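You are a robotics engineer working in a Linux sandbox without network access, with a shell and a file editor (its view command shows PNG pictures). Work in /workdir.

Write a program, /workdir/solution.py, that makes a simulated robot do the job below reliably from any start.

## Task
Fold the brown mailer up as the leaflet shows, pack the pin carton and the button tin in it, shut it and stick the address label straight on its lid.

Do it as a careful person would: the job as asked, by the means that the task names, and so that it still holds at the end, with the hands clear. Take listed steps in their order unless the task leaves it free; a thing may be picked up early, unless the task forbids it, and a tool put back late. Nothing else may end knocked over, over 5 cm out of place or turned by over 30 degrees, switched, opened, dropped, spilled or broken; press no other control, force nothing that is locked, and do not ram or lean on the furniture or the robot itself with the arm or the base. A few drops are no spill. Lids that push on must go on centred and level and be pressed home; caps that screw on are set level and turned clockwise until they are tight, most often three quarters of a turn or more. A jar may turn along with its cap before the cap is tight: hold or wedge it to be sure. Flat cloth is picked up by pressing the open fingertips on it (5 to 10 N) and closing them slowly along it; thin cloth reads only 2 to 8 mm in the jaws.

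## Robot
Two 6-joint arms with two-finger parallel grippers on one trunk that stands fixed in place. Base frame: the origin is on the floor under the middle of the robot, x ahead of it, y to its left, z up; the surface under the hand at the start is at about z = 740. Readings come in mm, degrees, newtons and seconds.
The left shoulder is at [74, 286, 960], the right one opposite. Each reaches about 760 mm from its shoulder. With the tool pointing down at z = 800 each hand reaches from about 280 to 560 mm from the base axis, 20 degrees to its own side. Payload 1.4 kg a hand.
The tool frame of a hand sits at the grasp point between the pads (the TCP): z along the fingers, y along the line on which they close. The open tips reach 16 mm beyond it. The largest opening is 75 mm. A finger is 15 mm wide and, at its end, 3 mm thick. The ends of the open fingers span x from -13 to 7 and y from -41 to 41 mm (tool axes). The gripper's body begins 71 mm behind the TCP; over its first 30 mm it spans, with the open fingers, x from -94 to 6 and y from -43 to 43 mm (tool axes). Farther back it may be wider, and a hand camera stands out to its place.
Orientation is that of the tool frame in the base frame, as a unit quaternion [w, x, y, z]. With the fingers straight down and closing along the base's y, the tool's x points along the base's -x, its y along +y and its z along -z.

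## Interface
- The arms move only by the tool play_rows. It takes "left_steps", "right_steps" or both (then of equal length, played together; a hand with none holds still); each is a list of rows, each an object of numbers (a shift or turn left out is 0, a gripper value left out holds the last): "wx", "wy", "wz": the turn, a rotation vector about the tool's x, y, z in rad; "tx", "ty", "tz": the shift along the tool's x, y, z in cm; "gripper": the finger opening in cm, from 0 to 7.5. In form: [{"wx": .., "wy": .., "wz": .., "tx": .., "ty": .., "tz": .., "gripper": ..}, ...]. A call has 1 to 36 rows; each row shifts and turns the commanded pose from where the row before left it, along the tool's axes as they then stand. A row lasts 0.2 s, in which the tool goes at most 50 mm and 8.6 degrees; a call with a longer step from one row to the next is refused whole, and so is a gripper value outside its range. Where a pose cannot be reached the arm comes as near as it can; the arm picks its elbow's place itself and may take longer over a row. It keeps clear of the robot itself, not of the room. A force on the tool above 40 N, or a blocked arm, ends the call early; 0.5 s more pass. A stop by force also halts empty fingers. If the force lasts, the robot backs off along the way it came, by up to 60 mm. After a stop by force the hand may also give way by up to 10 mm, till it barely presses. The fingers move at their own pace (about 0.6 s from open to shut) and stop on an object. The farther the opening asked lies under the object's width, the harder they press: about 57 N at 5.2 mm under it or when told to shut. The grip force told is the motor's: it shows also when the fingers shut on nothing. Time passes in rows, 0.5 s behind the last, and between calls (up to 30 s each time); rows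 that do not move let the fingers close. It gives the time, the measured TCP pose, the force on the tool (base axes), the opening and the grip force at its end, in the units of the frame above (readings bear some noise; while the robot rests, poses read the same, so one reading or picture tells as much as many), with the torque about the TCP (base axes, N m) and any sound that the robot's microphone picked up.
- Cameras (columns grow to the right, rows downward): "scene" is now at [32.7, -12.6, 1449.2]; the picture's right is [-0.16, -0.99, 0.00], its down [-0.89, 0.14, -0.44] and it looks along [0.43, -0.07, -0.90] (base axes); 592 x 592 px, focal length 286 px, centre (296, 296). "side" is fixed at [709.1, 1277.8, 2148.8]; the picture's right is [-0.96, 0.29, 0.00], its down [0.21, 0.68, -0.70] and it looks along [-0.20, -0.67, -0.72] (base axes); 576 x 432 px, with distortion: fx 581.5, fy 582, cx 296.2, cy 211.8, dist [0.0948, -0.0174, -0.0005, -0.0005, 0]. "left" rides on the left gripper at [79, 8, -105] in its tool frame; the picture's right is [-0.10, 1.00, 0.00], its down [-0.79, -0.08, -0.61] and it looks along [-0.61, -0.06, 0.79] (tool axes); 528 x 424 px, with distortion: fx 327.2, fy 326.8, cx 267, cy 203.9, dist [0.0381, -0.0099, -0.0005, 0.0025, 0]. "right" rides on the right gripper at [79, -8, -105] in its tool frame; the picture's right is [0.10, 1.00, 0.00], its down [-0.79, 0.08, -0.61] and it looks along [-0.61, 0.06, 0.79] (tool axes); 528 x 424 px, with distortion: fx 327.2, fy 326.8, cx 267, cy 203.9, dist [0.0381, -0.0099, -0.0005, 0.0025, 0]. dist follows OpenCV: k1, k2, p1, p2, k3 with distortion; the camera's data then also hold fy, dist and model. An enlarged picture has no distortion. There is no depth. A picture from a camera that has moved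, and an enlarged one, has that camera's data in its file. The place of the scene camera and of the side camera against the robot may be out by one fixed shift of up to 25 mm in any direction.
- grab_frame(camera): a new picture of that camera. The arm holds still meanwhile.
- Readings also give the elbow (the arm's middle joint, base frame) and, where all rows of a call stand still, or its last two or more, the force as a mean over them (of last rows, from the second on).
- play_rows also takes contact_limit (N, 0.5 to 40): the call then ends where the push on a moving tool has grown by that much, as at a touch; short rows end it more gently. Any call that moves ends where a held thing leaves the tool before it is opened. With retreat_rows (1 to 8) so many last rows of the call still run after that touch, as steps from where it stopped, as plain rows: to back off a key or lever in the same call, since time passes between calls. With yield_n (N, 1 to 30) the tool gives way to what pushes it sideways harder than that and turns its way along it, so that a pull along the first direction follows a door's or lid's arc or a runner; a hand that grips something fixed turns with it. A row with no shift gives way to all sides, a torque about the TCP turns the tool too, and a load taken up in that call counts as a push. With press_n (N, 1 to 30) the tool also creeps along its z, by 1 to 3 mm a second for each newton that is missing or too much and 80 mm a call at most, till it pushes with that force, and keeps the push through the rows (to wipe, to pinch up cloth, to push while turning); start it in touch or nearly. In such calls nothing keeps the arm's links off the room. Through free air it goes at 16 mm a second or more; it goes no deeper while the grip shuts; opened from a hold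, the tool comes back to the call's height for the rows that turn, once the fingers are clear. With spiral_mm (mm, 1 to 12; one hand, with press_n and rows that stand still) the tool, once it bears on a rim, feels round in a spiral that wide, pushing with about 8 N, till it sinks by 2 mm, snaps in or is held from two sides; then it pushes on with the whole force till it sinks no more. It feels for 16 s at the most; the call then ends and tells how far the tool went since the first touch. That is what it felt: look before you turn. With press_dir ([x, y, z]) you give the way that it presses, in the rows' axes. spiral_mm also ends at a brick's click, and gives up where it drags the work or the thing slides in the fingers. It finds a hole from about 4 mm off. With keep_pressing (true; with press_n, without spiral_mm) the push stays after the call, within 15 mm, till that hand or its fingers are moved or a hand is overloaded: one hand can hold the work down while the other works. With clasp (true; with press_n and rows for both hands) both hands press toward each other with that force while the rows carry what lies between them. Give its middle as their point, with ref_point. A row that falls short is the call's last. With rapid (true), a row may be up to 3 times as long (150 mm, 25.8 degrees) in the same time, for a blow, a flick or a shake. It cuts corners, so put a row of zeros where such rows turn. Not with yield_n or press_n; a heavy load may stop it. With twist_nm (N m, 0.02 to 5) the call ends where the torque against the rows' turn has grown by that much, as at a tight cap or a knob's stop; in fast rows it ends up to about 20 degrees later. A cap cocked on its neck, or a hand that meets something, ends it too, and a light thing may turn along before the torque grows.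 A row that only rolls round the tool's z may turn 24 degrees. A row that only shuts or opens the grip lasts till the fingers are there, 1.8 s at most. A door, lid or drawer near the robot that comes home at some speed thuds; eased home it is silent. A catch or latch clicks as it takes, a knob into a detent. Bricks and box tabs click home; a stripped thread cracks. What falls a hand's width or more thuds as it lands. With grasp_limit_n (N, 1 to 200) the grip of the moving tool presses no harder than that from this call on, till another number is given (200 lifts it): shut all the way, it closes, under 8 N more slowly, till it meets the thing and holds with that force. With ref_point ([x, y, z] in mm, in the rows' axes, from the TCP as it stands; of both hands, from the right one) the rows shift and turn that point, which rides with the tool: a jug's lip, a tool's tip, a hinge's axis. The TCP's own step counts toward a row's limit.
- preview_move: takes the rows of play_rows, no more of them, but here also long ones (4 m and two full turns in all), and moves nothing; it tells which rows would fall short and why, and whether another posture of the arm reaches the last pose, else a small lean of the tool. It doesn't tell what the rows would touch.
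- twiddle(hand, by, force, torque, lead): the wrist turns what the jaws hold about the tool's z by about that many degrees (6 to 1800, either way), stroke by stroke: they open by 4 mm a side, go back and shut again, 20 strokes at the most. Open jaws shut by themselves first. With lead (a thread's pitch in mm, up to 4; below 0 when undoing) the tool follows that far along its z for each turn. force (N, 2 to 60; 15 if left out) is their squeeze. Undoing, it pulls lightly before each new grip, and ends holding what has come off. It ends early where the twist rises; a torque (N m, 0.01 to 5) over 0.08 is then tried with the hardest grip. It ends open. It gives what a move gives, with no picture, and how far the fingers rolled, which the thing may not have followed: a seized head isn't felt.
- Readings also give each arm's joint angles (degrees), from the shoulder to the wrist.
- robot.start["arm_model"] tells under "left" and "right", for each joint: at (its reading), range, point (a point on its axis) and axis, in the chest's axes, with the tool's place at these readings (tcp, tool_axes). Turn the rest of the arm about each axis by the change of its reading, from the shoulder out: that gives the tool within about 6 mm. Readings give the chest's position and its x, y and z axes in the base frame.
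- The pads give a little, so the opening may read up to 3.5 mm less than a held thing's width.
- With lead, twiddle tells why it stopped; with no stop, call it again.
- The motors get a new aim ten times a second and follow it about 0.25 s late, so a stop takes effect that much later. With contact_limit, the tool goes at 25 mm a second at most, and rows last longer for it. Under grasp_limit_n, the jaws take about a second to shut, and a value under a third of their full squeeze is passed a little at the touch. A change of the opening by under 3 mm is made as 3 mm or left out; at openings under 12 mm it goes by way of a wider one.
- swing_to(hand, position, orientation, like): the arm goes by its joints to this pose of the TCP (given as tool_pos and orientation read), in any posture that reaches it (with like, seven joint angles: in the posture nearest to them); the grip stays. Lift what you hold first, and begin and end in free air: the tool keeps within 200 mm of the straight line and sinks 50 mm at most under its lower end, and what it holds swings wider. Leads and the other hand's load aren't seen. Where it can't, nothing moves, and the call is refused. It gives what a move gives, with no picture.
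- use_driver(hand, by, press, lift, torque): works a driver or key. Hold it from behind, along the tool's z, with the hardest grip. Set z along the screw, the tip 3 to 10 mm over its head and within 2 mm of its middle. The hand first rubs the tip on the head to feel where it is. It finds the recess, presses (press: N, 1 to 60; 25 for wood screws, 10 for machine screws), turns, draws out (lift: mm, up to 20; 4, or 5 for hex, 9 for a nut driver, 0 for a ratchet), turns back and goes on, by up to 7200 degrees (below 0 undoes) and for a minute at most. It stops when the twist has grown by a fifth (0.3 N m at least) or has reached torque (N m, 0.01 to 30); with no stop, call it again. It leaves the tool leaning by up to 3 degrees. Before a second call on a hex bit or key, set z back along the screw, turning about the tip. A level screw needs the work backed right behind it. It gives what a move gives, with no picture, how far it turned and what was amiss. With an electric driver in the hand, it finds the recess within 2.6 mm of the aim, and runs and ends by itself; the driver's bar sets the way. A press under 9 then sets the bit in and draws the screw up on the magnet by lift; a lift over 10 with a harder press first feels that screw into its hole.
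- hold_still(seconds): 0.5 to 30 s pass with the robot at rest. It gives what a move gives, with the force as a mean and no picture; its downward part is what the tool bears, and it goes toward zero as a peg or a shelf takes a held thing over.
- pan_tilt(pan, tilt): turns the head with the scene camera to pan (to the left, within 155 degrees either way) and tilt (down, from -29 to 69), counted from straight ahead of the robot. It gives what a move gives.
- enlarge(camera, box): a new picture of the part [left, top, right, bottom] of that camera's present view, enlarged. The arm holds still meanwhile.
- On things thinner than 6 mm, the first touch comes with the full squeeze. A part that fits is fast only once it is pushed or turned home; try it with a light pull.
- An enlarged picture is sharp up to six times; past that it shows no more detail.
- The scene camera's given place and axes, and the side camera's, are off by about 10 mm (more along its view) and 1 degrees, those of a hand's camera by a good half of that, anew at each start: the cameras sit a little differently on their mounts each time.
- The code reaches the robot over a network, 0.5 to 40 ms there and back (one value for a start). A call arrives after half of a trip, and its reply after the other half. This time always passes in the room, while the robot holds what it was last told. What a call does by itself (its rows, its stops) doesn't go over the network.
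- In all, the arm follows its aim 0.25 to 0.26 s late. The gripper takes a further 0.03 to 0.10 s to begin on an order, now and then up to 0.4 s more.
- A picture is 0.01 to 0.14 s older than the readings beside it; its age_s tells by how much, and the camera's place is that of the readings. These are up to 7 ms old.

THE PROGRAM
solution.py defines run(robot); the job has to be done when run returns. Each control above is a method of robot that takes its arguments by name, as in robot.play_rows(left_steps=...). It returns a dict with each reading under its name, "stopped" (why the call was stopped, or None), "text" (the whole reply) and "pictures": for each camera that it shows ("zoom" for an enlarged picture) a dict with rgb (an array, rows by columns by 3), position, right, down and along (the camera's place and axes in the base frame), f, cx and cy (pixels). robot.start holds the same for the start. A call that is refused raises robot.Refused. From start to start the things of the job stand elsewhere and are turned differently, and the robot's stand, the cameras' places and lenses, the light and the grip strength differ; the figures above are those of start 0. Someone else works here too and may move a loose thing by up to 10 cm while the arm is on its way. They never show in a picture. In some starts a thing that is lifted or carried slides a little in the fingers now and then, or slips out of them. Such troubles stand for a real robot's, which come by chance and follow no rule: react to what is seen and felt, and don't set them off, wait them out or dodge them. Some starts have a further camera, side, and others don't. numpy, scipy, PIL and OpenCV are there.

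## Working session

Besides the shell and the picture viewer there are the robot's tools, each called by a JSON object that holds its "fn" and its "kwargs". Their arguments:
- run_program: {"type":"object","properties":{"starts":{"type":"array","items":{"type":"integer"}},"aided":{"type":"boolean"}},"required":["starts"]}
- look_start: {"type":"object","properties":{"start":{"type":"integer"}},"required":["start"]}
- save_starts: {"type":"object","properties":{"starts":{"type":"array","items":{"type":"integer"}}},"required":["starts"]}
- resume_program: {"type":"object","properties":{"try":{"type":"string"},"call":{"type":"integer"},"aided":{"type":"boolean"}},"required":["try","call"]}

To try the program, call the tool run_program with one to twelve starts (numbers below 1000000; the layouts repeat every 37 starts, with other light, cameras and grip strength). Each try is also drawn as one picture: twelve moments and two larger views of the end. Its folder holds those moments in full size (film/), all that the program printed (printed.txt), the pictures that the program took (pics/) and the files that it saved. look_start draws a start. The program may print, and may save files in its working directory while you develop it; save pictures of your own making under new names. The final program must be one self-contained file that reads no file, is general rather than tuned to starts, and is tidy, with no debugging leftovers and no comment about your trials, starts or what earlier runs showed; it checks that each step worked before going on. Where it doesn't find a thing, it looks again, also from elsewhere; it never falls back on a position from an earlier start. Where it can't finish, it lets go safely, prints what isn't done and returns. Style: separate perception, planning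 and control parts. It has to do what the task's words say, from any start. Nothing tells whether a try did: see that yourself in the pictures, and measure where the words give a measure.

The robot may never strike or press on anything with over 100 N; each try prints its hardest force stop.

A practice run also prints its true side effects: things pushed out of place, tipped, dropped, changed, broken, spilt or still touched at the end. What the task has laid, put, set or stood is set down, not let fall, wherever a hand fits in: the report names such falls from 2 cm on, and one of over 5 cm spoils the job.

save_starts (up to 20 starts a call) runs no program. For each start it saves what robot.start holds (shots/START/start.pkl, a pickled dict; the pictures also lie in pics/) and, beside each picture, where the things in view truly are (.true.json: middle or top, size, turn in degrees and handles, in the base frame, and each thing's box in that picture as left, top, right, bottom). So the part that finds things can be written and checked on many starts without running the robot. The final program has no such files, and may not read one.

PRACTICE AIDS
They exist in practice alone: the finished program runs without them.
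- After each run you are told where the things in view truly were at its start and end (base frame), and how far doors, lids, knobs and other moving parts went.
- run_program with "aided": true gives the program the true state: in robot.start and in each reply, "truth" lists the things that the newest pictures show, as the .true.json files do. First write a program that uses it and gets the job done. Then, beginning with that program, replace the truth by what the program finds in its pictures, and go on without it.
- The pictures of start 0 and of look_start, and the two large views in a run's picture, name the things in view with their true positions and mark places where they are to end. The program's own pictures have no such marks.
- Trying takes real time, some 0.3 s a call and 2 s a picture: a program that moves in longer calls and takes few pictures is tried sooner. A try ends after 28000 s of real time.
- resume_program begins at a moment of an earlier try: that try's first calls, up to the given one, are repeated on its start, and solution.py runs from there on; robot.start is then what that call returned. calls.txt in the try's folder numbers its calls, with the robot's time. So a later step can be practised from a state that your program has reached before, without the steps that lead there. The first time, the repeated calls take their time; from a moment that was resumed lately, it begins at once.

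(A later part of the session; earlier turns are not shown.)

```bash
cd /workdir && cat src/d_plan.py
```

```text
# =========================================================================== planning: room and reach

Step = namedtuple("Step", "pose opening pace wait squeeze force foot exact shape",
                  defaults=(15, 0, 200, None, TIP, False, None))
Step.__doc__ = """A tool pose, reached at pace (mm a row) and kept for wait (s).

The tool exerts force with its point foot; shape is the mailer as it then is.
"""
Plan = namedtuple("Plan", "arm stroke helper hold")
Lead = namedtuple("Lead", "arm spot poses balls")


class Stroke:
    """What one hand does, against the mailer's base: it comes to the first step, works, and leaves."""

    def __init__(self, work, leave, footing=(), touches=(), merit=0):
        self.work, self.leave, self.touches, self.merit = work, leave, touches, merit
        self.steps = work + leave
        self.footing = np.reshape(footing, (-1, 3))
        self.poses = np.array([step.pose for step in self.steps])
        self.openings = np.array([step.opening for step in self.steps], float)

    def room(self, balls, mailer):
        """Least room between an arm's balls at each step and those panels that they are not to touch."""
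        shapes, least, touched = [step.shape or mailer for step in self.steps], 500, among(self.touches)
        for shape in set(shapes):
            room = shape.distances(balls[[each is shape for each in shapes]]) - Arm.RADII[:balls.shape[1]]
            room[touched | shape.flat, :, Arm.FINGERS] = least
            least = min(least, room.min())
        return least


def roomy(strokes, mailer, least=2):
    """Those strokes in which the hand keeps clear of the mailer; more room is a merit."""
    kept = []
    for stroke in strokes:
        room = stroke.room(Arm.hand_balls(stroke.poses, stroke.openings), mailer)
        if room >= least:
            stroke.merit += 2 * min(room, 10) + min(room, 22)
            kept.append(stroke)
    return kept


def clearance(balls, solids):
    """For each row of an arm's balls, the room between them and the nearest solid."""
    return np.min([(solid.distance(balls) - Arm.RADII).min(1) for solid in solids], 0)


def apart(balls, others):
    """For each row of an arm's balls, the room between them and the other arm."""
    squares = (balls ** 2).sum(-1)[..., None] + (others ** 2).sum(-1)[..., None, :] - 2 * balls @ others.swapaxes(-1, -2)
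    return (np.sqrt(np.abs(squares)) - Arm.RADII[:, None] - Arm.RADII).min((1, 2))


def height(balls, part):
    return (balls[:, part, 2] - Arm.RADII[part]).min(1) - TABLE


def sweep(arm, start, end, mm=40, degrees=7):
    """Rows of a straight move in joint space."""
    T = linkage(np.linspace(start, end, 21), arm.side)[0]
    far, angle = gap(T[:-1], T[1:])
    count = int(max(1, np.ceil(20 * max(far.max() / mm, angle.max() / degrees))))
    return np.linspace(start, end, count + 1)[1:]


class Planner:
    """Chooses hands, strokes, ways through free air, and places for the mailer."""

    HANDY = np.array([430, 0, -90])  # the place of the mailer that suits both hands best

    def __init__(self, world, arms):
        self.world, self.arms = world, arms
        self.random = np.random.default_rng(0)

    def other(self, arm):
        return next(each for each in self.arms if each is not arm)

    def room(self, balls, spare=()):
        """Room of an arm's balls from the robot's body, from the arm itself and from the things beside the mailer."""
        things = [solid for name, solid in self.world.things.items() if name not in spare]
        own = norm(balls[:, Arm.HAND, None] - balls[:, None, Arm.UPPER]) - Arm.RADII[Arm.HAND, None] - 66
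        return np.minimum(clearance(balls, things + BODY), own.min((1, 2)))

    def path(self, arm, goal, opening, load=None):
        """Rows that take an arm through free air to the joint readings goal; load holds points of what it carries."""
        others, mailer = self.other(arm).standing, self.world.mailer

        def room(rows):
            balls = arm.balls(rows, opening)
            rooms = [self.room(balls), apart(balls, others) - 10, height(balls, Arm.WHOLE)]
            if mailer:
                rooms.append(clearance(balls, [mailer]))
            if load is not None:
                carried = np.array([apply(T, load) for T in arm.pose_at(rows)])
                rooms += [solid.distance(carried).min(1) for solid in (mailer, *self.world.things.values())]
            return np.array(rooms), balls[:, 0]

        ends, tips = room(np.array([arm.aim, goal]))

        def free(a, b):
            rows = sweep(arm, a, b, 15, 5)
            left, tip = room(rows)
            needed = np.minimum(25, (ends[:, None] - 3 + 0.1 * norm(tip[:, None] - tips)).min(2))
            return (left >= needed).all()

        if free(arm.aim, goal):
            return sweep(arm, arm.aim, goal)
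        nodes = np.vstack([arm.aim, goal, self.stations(arm, goal)])
        lengths = norm((nodes[:, None] - nodes) * [3, 3, 3, 1.5, 1.5, 1]) + 0.2
        checked = set()
        for _ in range(1500):
            cost, before = dijkstra(lengths, indices=1, return_predecessors=True)
            if not np.isfinite(cost[0]):
                break
            route = [0]
            while route[-1] != 1:
                route.append(before[route[-1]])
            for a, b in zip(route, route[1:]):
                if (a, b) not in checked and not free(nodes[a], nodes[b]):
                    lengths[a, b] = lengths[b, a] = 0
                    break
                checked.add((a, b))
            else:
                return np.vstack([sweep(arm, nodes[a], nodes[b]) for a, b in zip(route, route[1:])])
        raise Trouble(f"no free way for the {arm.hand} arm")

    def stations(self, arm, goal):
        """Postures by way of which an arm may go to goal."""
        ends = arm.pose_at(np.array([arm.aim, goal]))
        poses = [frame(up * EZ) @ T @ frame(-back * EZ) for T in ends
                 for up, back in ((40, 0), (100, 0), (180, 0), (0, 50), (0, 110), (70, 70))]
        for share in self.random.uniform(0, 1, 50):
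            T = arm.pose_at(arm.aim + share * (goal - arm.aim))
            poses.append(frame(self.random.uniform([-130, -150, 0], [100, 150, 220])) @ T)
        rows, slack = arm.reach(np.array(poses))
        return np.vstack([rows[slack > 3], self.parked(arm)])

    @staticmethod
    def parked(arm):
        return arm.reach(frame([250, 440 * arm.side, 1010], attitude(15 * arm.side)))[0]

    def outlooks(self, arm, point, attitudes, distances):
        """Those postures in free air from which an arm's camera sees a point, and the way from the point to the camera."""
        poses = np.array([looking_at(point, R, distance) for R in attitudes for distance in distances])
        rows, slack = arm.reach(poses)
        balls, mailer = arm.balls(rows, 75), self.world.mailer
        room = np.minimum(self.room(balls), height(balls, Arm.WHOLE) - 70)
        if mailer:
            room = np.minimum(room, clearance(balls, [mailer]))
        free = (slack > 5) & (room > 35)
        if not free.any():
            raise Trouble(f"the {arm.hand} camera cannot be brought to look")
        return rows[free], (poses[free] @ arm.mount)[:, :3, 3] - point

    def vantage(self, arm, aside=0):
        """The posture in which an arm's camera overlooks the mailer from the arm's own side."""
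        corners = self.world.mailer.corners if self.world.mailer else np.array([[450, 0, TABLE]])
        middle = (corners.min(0) + corners.max(0)) / 2 - np.ptp(corners[:, 2]) / 8 * EZ
        attitudes = [attitude(-arm.side * heading, pitch) for heading in range(0, 111, 10) for pitch in range(5, 46, 5)]
        rows, ways = self.outlooks(arm, middle, attitudes, (360, 410, 460, 510))
        return rows[norm(ways - turn(EZ, -arm.side * (65 + aside)) @ [-330, 0, 350]).argmin()]

    def close_looks(self, arm, point, distances):
        """Postures from which an arm's camera sees a point, and for each how many degrees it looks off the vertical."""
        attitudes = [attitude(bearing(point - arm.shoulder) + heading, pitch, roll)
                     for heading, pitch, roll in product(range(-100, 101, 20), range(-36, 37, 12), range(-30, 31, 15))]
        rows, ways = self.outlooks(arm, point, attitudes, distances)
        return rows, np.degrees(np.arccos(unit(ways)[:, 2]))

    def looks_down(self, arm, point, distances):
        """Two unlike postures from which an arm's camera sees a point from nearly straight above."""
        rows, slants = self.close_looks(arm, point, distances)
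        first = rows[(slants + 4 * norm(rows - arm.aim)).argmin()]
        return first, rows[(slants - 12 * norm(rows - first)).argmin()]

    def round_trip(self, arm, point, count):
        """Postures as unlike each other as may be, from which an arm's camera sees a point."""
        rows, slants = self.close_looks(arm, point, (280, 380))
        chosen, rows = [rows[slants.argmin()]], rows[slants < 56]
        while len(chosen) < count:
            chosen.append(rows[norm(rows[:, None] - chosen).min(1).argmax()])
        trip, chosen = [chosen[0]], chosen[1:] + [self.vantage(arm)]
        while chosen:
            trip.append(chosen.pop(norm(chosen - trip[-1]).argmin()))
        return trip

    @staticmethod
    def slack(arm, stroke, bases):
        """Degrees that an arm keeps from its limits in a stroke, for each frame of the mailer's base."""
        rows, slack = arm.reach(bases[:, None] @ stroke.poses, exact=False)
        jumps = np.abs(np.diff(rows, axis=1)).max((1, 2)) > 1.3
        return np.where(jumps, -1, slack.min(1))

    def try_stroke(self, arm, stroke, base, margin, spare=()):
        """The arm's balls through a stroke, or None if it would run into something."""
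        if (self.world.on_table(apply(base, stroke.footing)) < 8 + margin).any():
            return None
        balls = arm.balls(arm.reach(base @ stroke.poses, exact=False)[0], stroke.openings)
        if self.room(balls, spare).min() < 6 + margin or height(balls, Arm.BEHIND_FINGERS).min() < 3:
            return None
        if height(balls, Arm.WHOLE).min() < -5:
            return None
        return balls if stroke.room(apply(inverse(base), balls), self.world.mailer) >= 1 else None

    def choose(self, strokes, holds, bases, margin=0, spare=(), arms=None):
        """The first of the bases at which one of the strokes can be done, and the best plan for it there.

        The other hand does one of the holds meanwhile, unless that is None.
        """
        def ranked(options, arms=None):
            pairs = list(product(arms or self.arms, options))
            slack = np.array([self.slack(arm, stroke, bases) for arm, stroke in pairs]).reshape(-1, len(bases))
            merit = np.array([stroke.merit for _, stroke in pairs])[:, None]
            return pairs, np.where(slack > 2.5 + margin / 4, np.minimum(slack, 20) + merit, -np.inf)

        def fitting(pairs, scores, base):
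            for i in np.argsort(-scores)[:np.isfinite(scores).sum()]:
                balls = self.try_stroke(*pairs[i], base, margin, spare)
                if balls is not None:
                    yield (*pairs[i], balls)

        if not strokes or holds == []:
            return None, None
        pairs, scores = ranked(strokes, arms)
        indices = np.flatnonzero(np.isfinite(scores).any(0))
        bases, scores = bases[indices], scores[:, indices]
        helping, help_scores = ranked(holds) if holds and len(bases) else (None, None)
        for k, base in enumerate(bases):
            helpers = None
            for arm, stroke, balls in fitting(pairs, scores[:, k], base):
                if not holds:
                    return indices[k], Plan(arm, stroke, None, None)
                if helpers is None:
                    helpers = list(fitting(helping, help_scores[:, k], base))
                pairings = [(apart(balls, others[len(hold.work) - 1]).min(), rank, helper, hold)
                            for rank, (helper, hold, others) in enumerate(helpers) if helper is not arm]
                pairings = [each for each in pairings if each[0] > 18 + margin / 2]
                if pairings:
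                    return indices[k], Plan(arm, stroke, *max(pairings, key=lambda p: min(p[0], 70) - p[1] / 2)[2:])
        return None, None

    def here(self, strokes, holds=None, **options):
        return self.choose(strokes, holds, self.world.mailer.base[None], **options)[1]

    def slides(self):
        """Places to which the mailer can be slid, what it costs to get there, and the place before each."""
        mailer = self.world.mailer
        axes = [np.arange(250, 620, 20), np.arange(-320, 380, 20), np.arange(0, 360, 10.0)]
        places = np.stack(np.meshgrid(*axes, indexing="ij"), -1)
        index = np.arange(places.size // 3).reshape(places.shape[:3])
        places = places.reshape(-1, 3)
        start = (norm((places - mailer.place)[:, :2]) + abs(wrap(places[:, 2] - mailer.place[2]))).argmin()

        cell, corner = 4, np.array([-100, -800, 0])
        floor = np.stack(np.meshgrid(np.arange(300), np.arange(400), 0, indexing="ij"), -1)[:, :, 0] * cell + corner
        floor = floor + (TABLE + 5) * EZ
        free = np.min([solid.distance(floor) for solid in self.world.things.values()] + [norm(floor[..., :2]) - 60], 0)
        rim = np.vstack([apply(mailer.folded(name), np.vstack([hull, along_outline(hull, 30, 10)[0]]))
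                         for name, hull in HULLS.items()])
        turned = rim @ turn(EZ, axes[2]).transpose(0, 2, 1)
        spots = (places[::len(axes[2]), None, None, :2] + turned[..., :2]).reshape(len(places), -1, 2)
        cells = np.clip(np.round((spots - corner[:2]) / cell).astype(int), 0, [299, 399])
        room = free[cells[..., 0], cells[..., 1]].min(1)
        room = np.minimum(room, np.where(rim[:, 2] > 25, spots[..., 0] - 165, 500).min(1))
        support = np.minimum(self.world.on_table(places), self.world.on_table(spots.mean(1))) - 35
        room = np.minimum(room, support)
        toll = 1 + (np.maximum(30 - room, 0) / 8) ** 2 + 20 * np.maximum(4 - room, 0)

        sources, targets, costs = [], [], []
        for dx, dy, dyaw in product((-1, 0, 1), repeat=3):
            a = index[max(0, -dx):len(axes[0]) - max(0, dx), max(0, -dy):len(axes[1]) - max(0, dy)].ravel()
            b = np.roll(index, (-dx, -dy, -dyaw), (0, 1, 2)).ravel()[a]
            sources.append(a), targets.append(b)
            costs.append(norm(np.array([20 * dx, 20 * dy, 20 * dyaw])) * (toll[a] + toll[b]) / 2)
        graph = coo_matrix((np.concatenate(costs), (np.concatenate(sources), np.concatenate(targets))))
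        cost, before = dijkstra(graph.tocsr(), indices=start, return_predecessors=True)
        corners = level_frame(places, 0)[:, :2] @ np.c_[HULLS["base"], np.ones(4)].T
        steady = self.world.on_table(corners.transpose(0, 2, 1)).min(1) > 0
        return places, np.where(steady & (room > 10), cost, np.inf), before

    def route(self, strokes, holds=None, **options):
        """Places through which the mailer is slid to where one of the strokes can be done."""
        places, cost, before = self.slides()
        cost = cost + 2 * np.hypot(norm(places[:, :2] - self.HANDY[:2]), 6 * wrap(places[:, 2] - self.HANDY[2]))
        order = np.argsort(cost)[:min(3000, np.isfinite(cost).sum())]
        for margin, first in product((12, 4), range(0, len(order), 200)):
            chunk = order[first:first + 200]
            found, _ = self.choose(strokes, holds, level_frame(places[chunk], TABLE + CARD / 2), margin, **options)
            if found is not None:
                nodes = [chunk[found]]
                while before[nodes[-1]] >= 0:
                    nodes.append(before[nodes[-1]])
                route = np.vstack([self.world.mailer.place, places[nodes[-2::-1] or nodes]])
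                route[:, 2] = np.unwrap(route[:, 2], period=360)
                route[1:-1] = (route[:-2] + 2 * route[1:-1] + route[2:]) / 4
                return route
        return None

    def leads(self, arm, bases):
        """Ways in which a hand's shut fingertips can stay on a spot of the mailer while that goes through some frames."""
        (mailer, spots), leads, back = firm_spots(self.world.mailer), [], np.linalg.inv(bases)[:, None]
        rolls = (0,) if len(spots) > 10 else (0, -22, 22)
        for spot, aside, pitch, roll in product(spots, (0, -35, 35, -70, 70), (14, 32), rolls):
            points = bases[:, :3] @ np.r_[spot, 1]
            poses = tool_at(points, attitude(bearing(points - arm.shoulder) + aside, pitch, roll), lowest_corner(pitch))
            count = leading(self.world.on_table(points) > 20)
            for above in (frame(9 * EZ) @ poses, hovering(poses)):
                rows, slack = arm.reach(above, exact=False)
                count = min(count, leading(slack > 6))
                if count > 1:
                    balls = arm.balls(rows[:count], 0)
                    against = (back[:count, :, :3, :3] @ balls[..., None])[..., 0] + back[:count, :, :3, 3]
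                    count = leading((self.room(balls) > 10) & ((mailer.distances(against) - Arm.RADII).min((0, 2)) > 5))
            if count > 1:
                leads.append(Lead(arm, spot, poses[:count], arm.balls(arm.reach(poses[:count], exact=False)[0], 0)))
        return leads

    def tow(self, route):
        """How one hand leads the mailer by a side wall as far as it can along a route, and where that ends."""
        bases, best, score = level_frame(route, TABLE + CARD / 2), (None, None), 2
        for arm, grip in product(self.arms, side_grips(self.world.mailer)):
            slack = self.slack(arm, grip, bases)
            count = leading([self.try_stroke(arm, grip, base, 0) is not None for base in bases[:leading(slack > 3)]])
            if count > 1 and count + min(slack[:count].min(), 20) / 40 > score:
                score = count + min(slack[:count].min(), 20) / 40
                best = Plan(arm, towing(grip, inverse(bases[0]) @ bases[:count]), None, None), route[count - 1]
        return best

    def drag(self, route):
        """How both hands slide the mailer as far as they can along a route, as a stroke for each, and where that ends."""
        def worth(pair, count):
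            return count + min(norm(pair[0].spot - pair[1].spot), 300) / 80

        bases, best, score = level_frame(route, TABLE + CARD / 2), None, 0
        pairs = [(pair, min(len(lead.poses) for lead in pair)) for pair in product(*(self.leads(arm, bases) for arm in self.arms))
                 if norm(pair[0].spot - pair[1].spot) > 115]
        for pair, most in sorted(pairs, key=lambda each: -worth(*each)):
            if worth(pair, most) + 0.5 <= score:
                break
            room = apart(pair[0].balls[:most], pair[1].balls[:most])
            count = leading(room > 25)
            if count > 1 and worth(pair, count) + min(room[:count].min() / 200, 0.5) > score:
                best, score = (pair, count), worth(pair, count) + min(room[:count].min() / 200, 0.5)
        if best is None:
            raise Trouble("the mailer cannot be slid")
        pair, count = best
        return {lead.arm: dragging(inverse(bases[0]) @ lead.poses[:count]) for lead in pair}, route[count - 1]

    def fetch(self, name):
        """A plan that slides an item to where it is easier to pick up, and the shift that it makes."""
        world, item = self.world, self.world.things[name]
        rim = apply(item.T, np.vstack([item.outline, along_outline(item.outline, 20)[0]]))

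        def room(shift):
            points = rim + shift
            rooms = [solid.distance(points).min() for each, solid in world.things.items() if each != name]
            return min(rooms + [world.mailer.distance(points).min(), world.on_table(points.mean(0)) - 10])

        def cost(shift):
            far = norm((item.T[:3, 3] + shift - self.arms[0].shoulder)[:2])
            return abs(far - 390) + 0.3 * norm(shift) + 2 * max(0, 50 - room(shift))

        shifts = [length * turn(EZ, angle)[:, 0] for length in (40, 80, 120, 160) for angle in range(0, 360, 20)]
        for shift in sorted(shifts, key=cost):
            if all(room(shift * share) > min(12, room(0 * shift) - 1) for share in np.linspace(0.1, 1, 10)):
                plan = self.here(item_slides(world.mailer, item, shift), spare=[name])
                if plan:
                    return plan, shift
        raise Trouble(f"the {name} is out of reach")
```

```bash
cd /workdir && cat src/e_strokes.py
```

```text
# =========================================================================== planning: the strokes

RAISED = 20  # degrees from which on a finger gets under a flap
# Where along its crease, and how far out, a flat flap has a free edge.
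EDGES = {"front": list(product((-65, -35, 35, 65), [57.6])), "back": [(-102, 55.5), (102, 55.5)]}
# Where along its crease and how far out a raised flap can be pinched, with the hand's heading and pitch.
EAR_GRIPS = [(x, 38, heading, pitch) for x, heading in ((-124, 0), (124, 180)) for pitch in (46, 50, 53)]
GRIPS = {"front": list(product((-55, 0, 55), [32], (0, 180), (0, 25, 45))) + EAR_GRIPS, "back": EAR_GRIPS,
         "tuck": [(x, 32, heading, pitch) for x, heading in ((-12, 0), (12, 180)) for pitch in (25, 42, 56)],
         "wingR": [(-14, 30, 180, -pitch) for pitch in (30, 43, 54)], "wingL": [(14, 30, 0, -pitch) for pitch in (30, 43, 54)],
         **dict.fromkeys(("innerL", "innerR"), list(product([0], [32], (0, 180), (0, 25, 45))))}


def sprung_back(degrees):
    """What a crease keeps of a fold at which it was held for some seconds."""
    return max(0, 0.62 * (degrees - 14))


def lowest_corner(pitch, y=0.0):
    """Point of a fingertip that touches first."""
    return TIP + [np.clip(pitch, -6.5, 6.5), y, 0]


def over_flap(degrees, radius, x=0.0):
    """Point of a crease's frame that lies on the flap when it is folded that far."""
    return np.array([x, radius * cosd(degrees), radius * sind(degrees)])


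def presses(mailer, force=10):
    """Ways to hold the mailer down with two spread fingertips."""
    spots = [(x * side, 0, opening) for x, opening in ((45, 50), (122, 70), (180, 70), (192, 50)) for side in (-1, 1)]
    spots += [(0, y, 70) for y in (-70, 0, 80, 150)]
    blank, strokes = Mailer(mailer.place), []
    for (x, y, opening), heading, pitch in product(spots, range(0, 360, 20), (8, 22, 36)):
        R, tip = attitude(heading, pitch), lowest_corner(pitch)
        tips = np.array([x, y, 0]) + np.outer([-1, 1], R[:, 1]) * (opening / 2 + 7)
        if blank.distances(tips)[mailer.flat].min(0).max() <= 0:
            def at(z, back=0):
                return tool_at(np.array([x, y, z]) - back * R[:, 2], R, tip)
            above, on = Step(at(25, 50), opening, 25), Step(at(1), opening, 5)
            strokes.append(Stroke([above, Step(at(8), opening, 25), on, on._replace(force=-force * EZ, foot=tip)],
                                  [on, Step(at(12), opening, 8), above], tips, (), -np.hypot(x, y) / 30))
    return roomy(strokes, mailer, 6)


def side_grips(mailer, held=None):
    """Ways to hold the mailer by a finished side wall, in another shape if that is given."""
    strokes, held = [], held or mailer
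    for (letter, x), heading, pitch in product((("L", -89.9), ("R", 89.9)), (90, -90), (0, 15, 28, 40)):
        if mailer.side_is_home(letter):
            R = attitude(heading, pitch)
            above, on = (tool_at(np.array([x, -10, 34]) - back * R[:, 2], R) for back in (85, 0))
            tipped = held.folded("base") @ on
            foot = apply(inverse(tipped), [93.3 * np.sign(held["heel"]), 0, 0])
            strokes.append(Stroke([Step(above, 36), Step(on, 36, exact=True), Step(on, 0, wait=0.2),
                                   Step(tipped, 0, force=-4 * EZ, foot=foot, shape=held)],
                                  [Step(on, 0), Step(on, 36, wait=0.2), Step(above, 36)], (), side_panels(letter), 10))
    return roomy(strokes, mailer)


def rim_presses(mailer):
    """Ways to hold the mailer down by the top of a side wall, clear of the lid's wings."""
    strokes = []
    for (letter, x), heading, pitch, lean in product((("L", -89), ("R", 89)), (90, -90), (0, 15, 30, 42), (17, 23)):
        R = turn(EY, lean * np.sign(x)) @ attitude(heading, pitch)
        above, near, on = (Step(tool_at(np.array([x, -18, z]) - back * R[:, 2], R, lowest_corner(pitch)), 0)
                           for z, back in ((70, 60), (66, 0), (60, 0)))
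        work = [above, near._replace(exact=True), on._replace(pace=3), on._replace(pace=5, force=-16 * EZ)]
        strokes.append(Stroke(work, [on._replace(pace=5), near, above], [x, -18, 0], side_panels(letter), -lean))
    return roomy(strokes, mailer.but(lid=60), 1)


def with_holds(mailer, strokes):
    """The strokes, and the ways in which the other hand can hold the mailer without meeting what they fold."""
    def room(step, shape):
        balls, moved = Arm.hand_balls(step.pose[None], step.opening)[0], gap(shape.frames, mailer.frames)[1] > 0.01
        return np.min(shape.distances(balls)[moved] - Arm.RADII[:len(balls)], initial=500)

    shapes = {step.shape for stroke in strokes[:1] for step in stroke.steps if step.shape}
    holds = side_grips(mailer) + presses(mailer, 15)
    return strokes, [hold for hold in holds if all(room(hold.work[-1], shape) > 8 for shape in shapes)]


def firm_spots(mailer):
    """The mailer with its low sides pressed flat, and the points at which it can then be pressed on."""
    low = [name for letter in "LR" if mailer.slope("inner" + letter) < 16 for name in side_panels(letter)[:3]]
    mailer = mailer.but(**dict.fromkeys(low, 0))
    half = [(62, 0), (122, 0), (182, 0), (115, -80), (115, 80), (45, -80), (45, 100), (100, 170), (40, 235)]
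    spots = np.c_[mirrored(half), np.ones(2 * len(half))]
    return mailer, spots[mailer.distances(spots)[mailer.flat].min(0) < 2]


def hovering(poses):
    return frame(25 * EZ) @ poses @ frame(-50 * EZ)


def dragging(poses, force=11):
    """The stroke of one of two hands that slide the mailer; all but the last two steps of its leave are the slide."""
    def at(pose, pull=0):
        return Step(pose, 0, 5, force=force * (TABLE_FRICTION * pull - EZ), foot=lowest_corner(90))
    pulls = unit(np.gradient(poses[:, :3] @ np.r_[TIP, 1], axis=0))
    work = [Step(hovering(poses[0]), 0), Step(frame(8 * EZ) @ poses[0], 0, 25), Step(poses[0], 0, 5), at(poses[0])]
    slide = [at(pose, pull) for pose, pull in zip(poses, pulls)] + [at(poses[-1])]
    return Stroke(work, slide + [Step(frame(6 * EZ) @ poses[-1], 0, 8), Step(hovering(poses[-1]), 0, 25)])


def towing(grip, moves):
    """The stroke of a hand that takes hold of the mailer and leads it through some moves."""
    held = grip.work[-1]._replace(pace=10, force=None)
    tow = [held._replace(pose=frame(1.5 * EZ) @ move @ held.pose) for move in moves]
    return Stroke(grip.work + tow, [step._replace(pose=moves[-1] @ step.pose) for step in grip.leave])


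def lifts(mailer, name, tops=(58, 50, 42, 34)):
    """Ways to raise a low flap: one fingertip stands at its crease, the other takes its edge, and the hand rolls."""
    C, now = mailer.crease(name), max(mailer[name], 0)
    if name == "back":
        tops = [min(68, 74 - now)]  # with a low back wall the lid's weight would tip the mailer
    strokes = []
    for (x, length), heading, pitch, top in product(EDGES[name], (0, 180), (0, 10, 18), tops):
        span, inner = length * cosd(now) + 2, -cosd(heading) / 2
        if name == "back" and x * inner > 0:
            x += np.sign(x) * 0.6 * now  # a finger widens upward, and must not meet the lid

        def at(roll, z, opening, y=-3):
            R = turn(EX, roll) @ attitude(heading, pitch)
            return C @ tool_at(np.array([x, y, z]), R, lowest_corner(pitch, inner * opening))

        def rolled(roll, press, squeeze, wait=0, share=1):
            return Step(at(roll, 1.4, span), span - 12, 6, wait, squeeze, -press * C[:3, :3] @ [0, 0.1, 1],
                        lowest_corner(pitch, inner * span * share), shape=mailer.but(**{name: now + roll + 3}))
        wide, loose, kept = span + 9, min(75, span + 16), mailer.but(**{name: sprung_back(now + top + 4)})
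        work = [Step(at(-2.8, 60, wide, -6), wide), Step(at(-2.8, 6, wide, -6), wide, 20, exact=True),
                Step(at(-2.8, 1, wide, -6), wide, 3), rolled(-2.8, 26, 14, 0, 0.7)._replace(opening=wide),
                rolled(-2.8, 26, 14, 0.6, 0.7), rolled(min(top - 5, 28), 26, 14), rolled((top + min(top, 28)) / 2, 22, 8),
                rolled(top, 28 - top / 5, 8, 7)]
        rest = max(0, kept[name] - now - 3)
        leave = [rolled(rest, 12, 8), rolled(rest, 4, 200, 0.6)._replace(opening=loose, pose=at(rest, 1.4, loose)),
                 Step(at(rest, 25, loose), loose, 8, shape=kept), Step(at(0, 75, loose), loose, 20, shape=kept)]
        strokes.append(Stroke(work, leave, apply(C, [x, -3, 0]), hanging_on(name), top - pitch / 2))
    return roomy(strokes, mailer)


def gripped(mailer, name):
    """The mailer once a flap is between shut fingers, which cannot lie as low as the flap can."""
    return mailer.but(**{name: mailer[name] + max(0, 33 - mailer.slope(name))})


def pinches(mailer, name, course, way_back, wait=0, press=0, merit=0):
    """Ways to take a flap by its faces and to lead the mailer through the shapes of a course and of the way back."""
    first = gripped(mailer, name)
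    under = 57 * sind(first[name] - mailer[name]) + np.interp(first.slope(name), [33, 70], [7, 12]) + 2 * abs(mailer["heel"])
    nearest = ((under + 3) * cosd(first.slope(name)) + 1 - first.crease(name)[2, 3]) / sind(first.slope(name))
    reach = 90 if any(abs(mailer[each]) > 15 for each in hanging_on(name)[1:] if "ear" in each) else 140
    strokes = []
    for x, radius, heading, pitch in (grip for grip in GRIPS[name] if abs(grip[0]) < reach):
        radius = max(radius, nearest + 7 * sind(pitch))

        def at(shape, opening, back=0, **options):
            angle = shape[name]
            R = turn(EX, angle - 90) @ attitude(heading, pitch)
            spot = over_flap(angle, radius, x) + over_flap(angle + 90, max(0, opening / 2 - under)) - back * R[:, 2]
            return Step(shape.crease(name) @ tool_at(spot, R), opening, shape=shape, **options)
        work = [at(first, under + 16, 70)._replace(shape=mailer), at(first, under + 16, exact=True), at(first, 0, wait=0.2)]
        work += [at(shape, 0, force=-press * EZ if press else None) for shape in course]
        work[-1] = work[-1]._replace(wait=wait)
        if course[-1]["heel"]:
            work[-1] = work[-1]._replace(foot=apply(inverse(work[-1].pose), [93.3 * np.sign(course[-1]["heel"]), -54, 0]))
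        leave = [at(shape, 0) for shape in way_back]
        leave += [leave[-1]._replace(opening=26, wait=0.2), leave[-1]._replace(opening=30, pose=leave[-1].pose @ frame(-70 * EZ))]
        strokes.append(Stroke(work, leave, (), hanging_on(name), merit))
    return roomy(strokes, mailer)


def pinch_folds(mailer, name, tops, wait=8):
    """Ways to fold a pinched flap on, and to hold it there while the crease takes its set."""
    first, strokes = gripped(mailer, name), []
    for top in tops:
        folded, kept = mailer.but(**{name: top}), mailer.but(**{name: max(first[name], sprung_back(top))})
        strokes += pinches(mailer, name, first.towards(folded, 8), folded.towards(kept, 4), wait, merit=-top / 4)
    return strokes


def wall_pushes(mailer, name, top):
    """Ways to push a lifted wall over with the shut fingertips; the back wall is at first pushed by a wing.

    To stay upright a wall has to be pressed well past the angle at which its ears meet the side walls.
    """
    now, kept = mailer[name], min(top - 6, 88)
    rising = np.r_[np.arange(now, min(top, 136), 14), [angle for angle in (137, 144) if angle < top], top]
    angles = np.r_[rising, np.arange(min(top - 12, 137), kept, -14), kept]
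    shapes, C, last = [mailer.but(**{name: angle}) for angle in angles], mailer.crease(name), len(rising) - 1
    normals = np.array([C[:3, :3] @ over_flap(angle + 90, 1) for angle in angles])
    forces = np.outer(np.interp(angles, [134, 144, 152], [0, 11, 21]), -EZ)
    over, strokes = np.interp(angles, [92, 134], [0, 1]), []
    for side, heading, lean, twist in product((-1, 1), range(0, 360, 15), (45, 58, 72), range(0, 360, 30)):
        start = np.array([115 * side, 108] if name == "back" else [40 * side, 47])
        spots = [apply(C, over_flap(angle, out, x)) for angle, (x, out) in
                 zip(angles, start + np.outer(over, [40 * side, 47] - start))]
        R = attitude(heading, lean + over * (14 - lean)) @ turn(EZ, twist)
        if normals[0] @ R[0, :, 2] < -0.52:
            continue
        depths = [sunk(tool_at(spot, each), shape, hanging_on(name), normal)
                  for spot, each, shape, normal in zip(spots, R, shapes, normals)]

        def at(i, off=0, back=0, **options):
            spot = spots[i] - (depths[i] + off) * normals[i] - back * R[i, :, 2]
            force = forces[i] + (angles[i] > now and not off) * normals[i] * 90 / norm(spots[i][1:] - C[1:3, 3])
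            return Step(tool_at(spot, R[i]), 0, 10, force=force, shape=shapes[i], **options)
        if max(depths) < 17:
            work = [at(0, 8, 55), at(0, 8, exact=True)] + [at(i) for i in range(last)] + [at(last, wait=7)]
            leave = [at(i) for i in range(last + 1, len(angles) - 1)] + [at(-1, 8), at(-1, 14, 55)]
            strokes.append(Stroke(work, leave, apply(C, [40 * side, 0, 0]), hanging_on(name), -max(depths)))
    return with_holds(mailer, roomy(strokes, mailer, 6))


def sunk(pose, mailer, names, normal):
    """How far the shut fingers at a pose have to be drawn back against the normal to lie outside some panels."""
    balls, radii, panels = Arm.hand_balls(pose[None], 0)[0, Arm.FINGERS], Arm.RADII[Arm.FINGERS], among(names)
    sides = mailer.planes[:-1, panels]
    under = (sides[..., :3] @ balls.T + sides[..., 3:]).max(0) < radii
    return np.max((balls - mailer.frames[panels, None, :3, 3]) @ normal + radii + CARD / 2, where=under, initial=0)


def wall_holds(mailer, held):
    """Ways to hold the mailer in a shape by a finished side wall, or else by its front wall."""
    kept = mailer.but(front=max(mailer["front"], 86))
    return side_grips(mailer, held) + pinches(mailer, "front", mailer.towards(held, 2), [kept], press=5)


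def side_lifts(mailer, letter):
    """Ways to draw an outer wall up by its inner wall, which the other hand tips off the table."""
    outer, inner, far = "outer" + letter, "inner" + letter, "outer" + "LR".replace(letter, "")
    held = mailer.but(front=91, heel=8 if letter == "L" else -8, **{far: max(mailer[far], 8)})
    up, kept = (held.but(**{outer: angle, inner: 4}) for angle in (90, sprung_back(90)))
    strokes = pinches(held, inner, gripped(held, inner).towards(up, 8), up.towards(kept, 3), 3)
    return strokes, wall_holds(mailer, held)


def pushes(mailer, name, course, way_back, spots, wait):
    """Ways to push a flap through a course with the shut fingertips, at one of the spots (along its crease, out)."""
    shapes, top = [mailer] + course + way_back, len(course)
    creases, angles = np.array([shape.crease(name) for shape in shapes]), np.array([shape[name] for shape in shapes])
    normals = np.array([C[:3, :3] @ over_flap(angle + 90, 1) for C, angle in zip(creases, angles)])
    rests = [max(angles[0], sprung_back(angle)) for angle in np.maximum.accumulate(angles)]
    torques = CREASE_SPRING * crease_length(name) * np.maximum(angles - rests, 0)
    shares, strokes = (angles - angles[0]) / (angles[top] - angles[0]), []
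    for heading, lean, swing, twist in product(range(0, 360, 24), (25, 40, 55), (0, 35), range(0, 360, 40)):
        R = turn(creases[0, :3, 0], swing * shares) @ attitude(heading, lean) @ turn(EZ, twist)
        facing = np.einsum("nij,ni->nj", R, normals)
        for rank, (x, radius) in enumerate(spots if facing[0, 2] > -0.4 and facing[top, 2] > 0 else ()):
            def at(i, off=0, rise=0, **options):
                off += CARD / 2 + np.abs(facing[i]) @ [6.5, 3, 0]
                spot = apply(creases[i], over_flap(angles[i], radius, x)) - off * normals[i] + rise * (EZ - R[i, :, 2]) / 2
                return Step(tool_at(spot, R[i]), 0, force=normals[i] * torques[i] / radius, shape=shapes[i], **options)
            work = [at(0, 20, 70), at(0, 20, exact=True)] + [at(i) for i in range(top)] + [at(top, wait=wait)]
            leave = [at(i) for i in range(top + 1, len(shapes) - 1)] + [at(-1, 7), at(-1, 9, 70)]
            strokes.append(Stroke(work, leave, (), hanging_on(name), -swing / 10 - 10 * rank))
    return roomy(strokes, mailer, 6)


def ear_pushes(mailer, name, top):
    """An ear is best pushed low down, where that does not bend its wall back."""
    folded, kept = mailer.but(**{name: top}), mailer.but(**{name: sprung_back(top) - 12})
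    spots = [(height * np.sign(mailer.crease(name)[2, 0]), 37) for height in (-12, 4)]
    return pushes(mailer, name, mailer.towards(folded, 6), folded.towards(kept, 3), spots, 6)


def roll_overs(mailer, letter):
    """Ways to roll a raised side over the ears and to press it home, while the other hand keeps the front upright.

    The leading fingertip rides on the inner wall; the trailing one comes to lie outside the outer wall.
    """
    holds, mailer = wall_holds(mailer, mailer.but(front=91)), mailer.but(front=91)
    side, (outer, top, inner) = 1 if letter == "R" else -1, side_panels(letter)[:3]
    now, curl = mailer[outer], mailer[top] + mailer[inner]

    def riding(upright, curled, roll, off=CARD / 2, out=190):
        more = max(0, curled - curl)
        bend = min(90, mailer[top] + 0.7 * more)
        shape = mailer.but(**{outer: upright, top: bend, inner: curl + more - bend})
        x, _, z = apply(shape.folded(inner), [side * out, 0, -off]) * [side, 1, 1]
        opening = (4 - (x - 93.3) * sind(upright) + z * cosd(upright)) / sind(upright + roll)
        return x, z, roll, np.clip(opening, 45, 70), shape

    def scooping(upright, radius, roll, off):
        _, x, z = over_flap(upright, radius) + over_flap(upright - 90, off) + over_flap(180 - roll, 75)
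        return 93.3 + x, z, roll, 75, mailer.but(**{outer: upright})

    if curl < 78:
        way = [riding(now, 0, 40, 40, 225), riding(now, 0, 40, 18), riding(now + 8, curl + 22, 40),
               riding(75, curl + 22, 40), riding(90, curl + 28, 38), riding(90, max(80, curl + 28), 33)]
    else:
        roll = np.clip(90 - now, 30, 55)
        way = [scooping(now, 115, roll, 8), scooping(now, 36, roll, 7), scooping(72, 46, 38, 1), scooping(90, 44, 38, 2)]
    way.append(riding(90, max(115, curl + 10), 20, out=196))
    way += [(x, z, 0, opening, mailer.but(**{outer: 90, top: 90, inner: angle}))
            for x, z, opening, angle in ((62, 26, 35, 52), (63, 8, 33, 66))]
    home, strokes = mailer.but(**{outer: 90, top: 90, inner: 90}), []
    for pitch in (26, 34, 42):
        def at(x, z, roll, opening, shape=home, press=0, **options):
            R = attitude(90, pitch, side * roll)
            tip = lowest_corner(pitch, side * opening / 2)
            return Step(tool_at(np.array([side * x, -4, z]), R, tip), opening, force=-press * EZ, foot=tip, shape=shape,
                        **options)
        work = [at(*way[0]), at(*way[1], exact=True)] + [at(*row, pace=8) for row in way[2:-1]] + [at(*way[-1], pace=8, wait=3)]
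        work.append(at(86.9, 12, 0, 6, pace=5, wait=0.2))
        for snug in (8, 8.5, 7.5):  # sliding down the double wall draws the tabs into their slots
            work += [at(81.9, 12, 0, 16, wait=0.2), at(81.9, 16, 0, 16), at(89.9 - snug / 2, 16, 0, snug, wait=0.2),
                     at(89.9 - snug / 2, 14, 0, snug, press=27, pace=8), at(89.9 - snug / 2, 6, 0, snug)]
        leave = [at(79.9, 10, 0, 20, wait=0.2), at(58, 16, 0, 60), at(52, 85, 0, 75)]
        strokes.append(Stroke(work, leave, [side * 85, 0, 0], side_panels(letter)))
    return roomy(strokes, mailer), holds


def wing_squeezes(mailer, letter):
    """Ways to lay a half folded wing flat on the lid: the fingers slide astride the lid's side, and shut."""
    name, side = "wing" + letter, 1 if letter == "R" else -1
    flat, strokes = mailer.but(**{name: 171}), []
    for pitch in (38, 48, 58):
        def at(shape, off=0, back=0, **options):
            angle, R = shape[name], turn(EX, -90) @ attitude(90 + 90 * side, pitch)
            _, x, z = over_flap(angle, 34) + over_flap(angle - 90, off + CARD / 2)
            behind = np.interp(angle, [80, 110], [7, CARD / 2]) + off / 3
            spot = np.array([side * (82.3 + x), 178, (z - behind) / 2]) - back * R[:, 2]
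            return Step(shape.folded("lid") @ tool_at(spot, R, TIP - 5 * EX), z + behind, shape=shape, **options)
        kept, over = mailer.but(**{name: 92}), mailer.but(**{name: 120})
        work = [at(mailer, 12, 60), at(mailer, 12, exact=True), at(mailer, pace=5)]
        work += [at(shape, pace=5, wait=0.4 * (shape[name] > 119), force=-1.5 * side * EX)
                 for shape in mailer.towards(over, 3) + over.towards(flat, 2)]
        work.append(at(flat, wait=8)._replace(opening=0))
        leave = [at(shape, pace=8) for shape in flat.towards(kept, 4)] + [at(kept, 8), at(kept, 12, 60)]
        strokes.append(Stroke(work, leave, (), [name, "lid", "tuck"]))
    return roomy(strokes, mailer)


def tuck_folds(mailer):
    """Ways to break the tuck flap's crease in with the lid upright."""
    strokes = []
    for top in (80, 88, 96):
        folded, kept = mailer.but(tuck=top, lid=-5), mailer.but(tuck=sprung_back(top), lid=min(mailer["lid"], 15))
        strokes += pinches(mailer, "tuck", mailer.towards(folded, 8), folded.towards(kept, 3), 3, 2, top)
    return strokes, side_grips(mailer)


def top_pushes(mailer, name, top, radius):
    """Ways to push the tuck flap or the lid over, so that it keeps a part of that fold."""
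    folded, kept = mailer.but(**{name: top}), mailer.but(**{name: sprung_back(top) - 6})
    return pushes(mailer, name, mailer.towards(folded, 6), folded.towards(kept, 3), [(0, radius)], 5), rim_presses(mailer)


def tuck_ins(mailer):
    """Ways to lower the lid astride its front crease; the leading fingertip guides the tuck flap behind the front wall.

    So as not to slip, that fingertip goes where the springs of both creases are in balance.
    """
    lid, tuck, strokes = mailer["lid"], mailer["tuck"], []
    balanced = [(np.clip(lid + (angle - tuck) * (1 + 2.6 * cosd(angle)), lid, 63), angle) for angle in np.linspace(tuck, 80, 5)]
    for heading, pitch in product((0, 180), (10, 25, 40, 50)):
        def at(lid, tuck, radius=39, off=0, **options):
            shape = mailer.but(lid=lid, tuck=tuck)
            spot = apply(shape.folded("tuck"), [10 * cosd(heading), 216.6 + radius, -CARD / 2 - off])
            roll, force = np.interp(lid, [40, 60], [0, 8]) * (tuck > 100), shape.folded("tuck")[:3, 2] * (tuck - mailer["tuck"]) / 18
            opening = min(72, (radius * sind(tuck) + CARD) / cosd(lid - roll) + max(0, 110 - tuck))
            tip = lowest_corner(pitch, -cosd(heading) * opening / 2)
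            return Step(tool_at(spot, turn(EX, roll) @ attitude(heading, pitch), tip), opening, 4, force=force, shape=shape, **options)
        work = [at(lid - 6, tuck, off=30), at(lid - 6, tuck, off=2, exact=True)] + [at(*row) for row in balanced]
        work += [at(min(59, balanced[-1][0]), 92), at(54, 112, 37, wait=0.6), at(63, 112, 30), at(73, 110, 21, wait=0.6)]
        tip, R = lowest_corner(pitch, cosd(heading) * 25), turn(EX, 15) @ attitude(heading, pitch)
        on = Step(tool_at(np.array([0, -24, 58]), R, tip), 50, 6, foot=tip, shape=mailer.but(lid=91, tuck=88))
        work += [on, on._replace(force=-10 * EZ, wait=1)]
        leave = [on, on._replace(opening=75, wait=0.4), on._replace(opening=75, pose=frame(70 * EZ) @ on.pose)]
        strokes.append(Stroke(work, leave, [0, -30, 0], ["lid", "tuck"]))
    return roomy(strokes, mailer), rim_presses(mailer)


def lid_presses(mailer):
    """Ways to press the lid home."""
    shut, strokes = mailer.but(lid=91, tuck=89), []
    for heading, pitch in product(range(0, 360, 30), (10, 25)):
        def at(shape, up=0, **options):
            spot = apply(shape.folded("lid"), [0, 200, -CARD / 2]) + up * EZ
            return Step(tool_at(spot, attitude(heading, pitch), lowest_corner(pitch)), 0, 6, shape=shape, **options)
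        work = [at(mailer, 60), at(mailer, 10)] + [at(shape) for shape in mailer.towards(shut, 3)]
        strokes.append(Stroke(work + [at(shut, force=-14 * EZ, wait=8)], [at(shut), at(shut, 70)], [0, -34, 0], ["lid"]))
    return roomy(strokes, mailer)


def item_grip(pitch, heading=0):
    """Tool frame, against an item's middle, in which the fingers lie against its long sides."""
    return tool_at(np.array([-5 * cosd(heading), 0, -4.5]), attitude(heading, pitch), lowest_corner(pitch))


def item_picks(mailer, item, pitch, squeeze):
    """Ways to pick an item up such that the hand fits between the mailer's front and its lid."""
    strokes, T = [], inverse(mailer.base) @ item.T
    for heading in (0, 180):
        def at(up, opening, **options):
            return Step(frame(up * EZ) @ T @ item_grip(pitch, heading), opening, **options)
        work = [at(60, 75), at(24, 75, exact=True), at(0, 75, pace=6), at(0, 0, squeeze=squeeze, wait=1.6)]
        strokes.append(Stroke(work, [at(22, 0, squeeze=squeeze, pace=6)]))
    return strokes


def item_drops(mailer, grip, width, squeeze, x):
    """Ways to set a held item down lengthwise on the mailer's floor."""
    strokes = []
    for yaw in (90, -90):
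        def at(up, opening=0, aside=0, **options):
            spot = [x - aside * np.sign(x), 2.5 - max(0, up - 70) / 2, CARD / 2 + ITEM_HEIGHT / 2 + up]
            return Step(frame(spot, turn(EZ, yaw)) @ grip, opening or width, squeeze=squeeze, **options)
        work = [at(95), at(66, exact=True), at(10, pace=8), at(-1, pace=3)]
        strokes.append(Stroke(work, [at(0, width + 7, 1, wait=0.6), at(24, width + 7, 1, pace=6), at(95, width + 7, 8)], [x, 0, 0],
                              side_panels("R" if x > 0 else "L")))
    return roomy(strokes, mailer)


def item_slides(mailer, item, shift):
    """Ways to slide an item over the table under two fingertips."""
    strokes, T = [], inverse(mailer.base)
    for heading, pitch in product(range(0, 360, 30), (7, 25, 42)):
        def at(share, up, press=0, pull=0, pace=8):
            tip, force = lowest_corner(pitch), press * (pull * unit(shift) - EZ)
            pose = tool_at(item.T[:3, 3] + share * shift + (ITEM_HEIGHT / 2 + up) * EZ, attitude(heading, pitch), tip)
            return Step(T @ pose, 24, pace, force=T[:3, :3] @ force, foot=tip)
        work = [at(0, 50), at(0, 8)._replace(exact=True), at(0, 0, 4, pace=3), at(0, 0, 4, 0.5), at(1, 0, 4, 0.5), at(1, 0, 4)]
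        strokes.append(Stroke(work, [at(1, 0), at(1, 50)]))
    return strokes


LABEL_FREE = 73  # how far the label stands out of the fingers
LABEL_GRIPS = list(product((0, -15, 15, -30, 30, -45, 45), (1, -1)))  # degrees off the label's length, and which finger is on top


def label_grip(along, up, dip, swing, flip):
    """Tool frame, against the flat label, that holds its near end dipping towards the far end."""
    return tool_at(np.array([18 * sind(swing), along, up]), turn(EX, -dip) @ turn(EZ, swing) @ np.c_[flip * EX, -flip * EZ, EY])


def peeled(length, dip, *grip):
    """Tool frame at which so much of the label is off what it sticks to."""
    return label_grip(LABEL[1] / 2 - LABEL_FREE + length * (1 - cosd(dip)), length * sind(dip), dip, *grip)


def label_picks(mailer, label, grip):
    """Ways to take the label by the end that stands out of its feeder, and to peel it off."""
    strokes, T = [], inverse(mailer.base) @ label
    for dip in (20, 32, 44, 54, 62):
        def at(length, opening, back=0, **options):
            return Step(T @ peeled(length, dip, *grip) @ frame(-back * EZ), opening, **options)
        work = [at(0, 30, 45), at(0, 30, 18, exact=True), at(0, 30, pace=5, exact=True), at(0, 0, wait=1.2)]
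        strokes.append(Stroke(work, [at(length, 0, pace=4) for length in (80, 110)], merit=-abs(dip - 35) / 2))
    return strokes


def label_seat(mailer):
    """Frame of the label on the lid, as on the leaflet."""
    return mailer.folded("lid") @ frame([20, 165.5, -CARD / 2], turn(EX, 180))


def label_lays(mailer, grip, askew=np.eye(4)):
    """Ways to roll the label onto the lid from its far end on; askew is how the tool sits off the meant grip."""
    strokes = []
    for dip in (24, 32, 40):
        def at(pose, opening=0, shift=(0, 0, 0), **options):
            return Step(label_seat(mailer) @ frame(shift) @ pose @ askew @ frame(-grip[1] * opening / 2 * EY), opening, **options)
        first = label_grip(LABEL[1] / 2 - LABEL_FREE * cosd(dip + 6), LABEL_FREE * sind(dip + 6), dip, *grip)
        work = [at(first, shift=40 * EZ), at(first, shift=7 * EZ, exact=True), at(first, pace=2)]
        work += [at(peeled(length, dip, *grip), pace=4) for length in (60, 35, 14)]
        leave = [at(peeled(14, dip, *grip), 14, (0, -back, up), pace=pace, wait=wait)
                 for back, up, pace, wait in ((0, 0, 2, 0.8), (24, 0, 2, 0), (50, 30, 8, 0))]
        strokes.append(Stroke(work, leave, (), ["lid"], -dip / 2 - abs(grip[0]) / 2))
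    return strokes


def label_dabs(mailer, spots):
    """Ways to press the label on at some spots, one after the other."""
    strokes = []
    for heading, pitch in product(range(0, 360, 20), (15, 30, 45)):
        def at(spot, up, **options):
            pose = tool_at(apply(label_seat(mailer), [*spot, up]), attitude(heading, pitch), lowest_corner(pitch))
            return Step(pose, 0, 6, **options)
        work = [at(spots[0], 50)]
        for spot in spots:
            work += [at(spot, 8), at(spot, 0), at(spot, 0, force=-7 * EZ, wait=0.2), at(spot, 0), at(spot, 8)]
        strokes.append(Stroke(work[:-2], work[-2:] + [at(spots[-1], 50)], (), ["lid"]))
    return strokes
```

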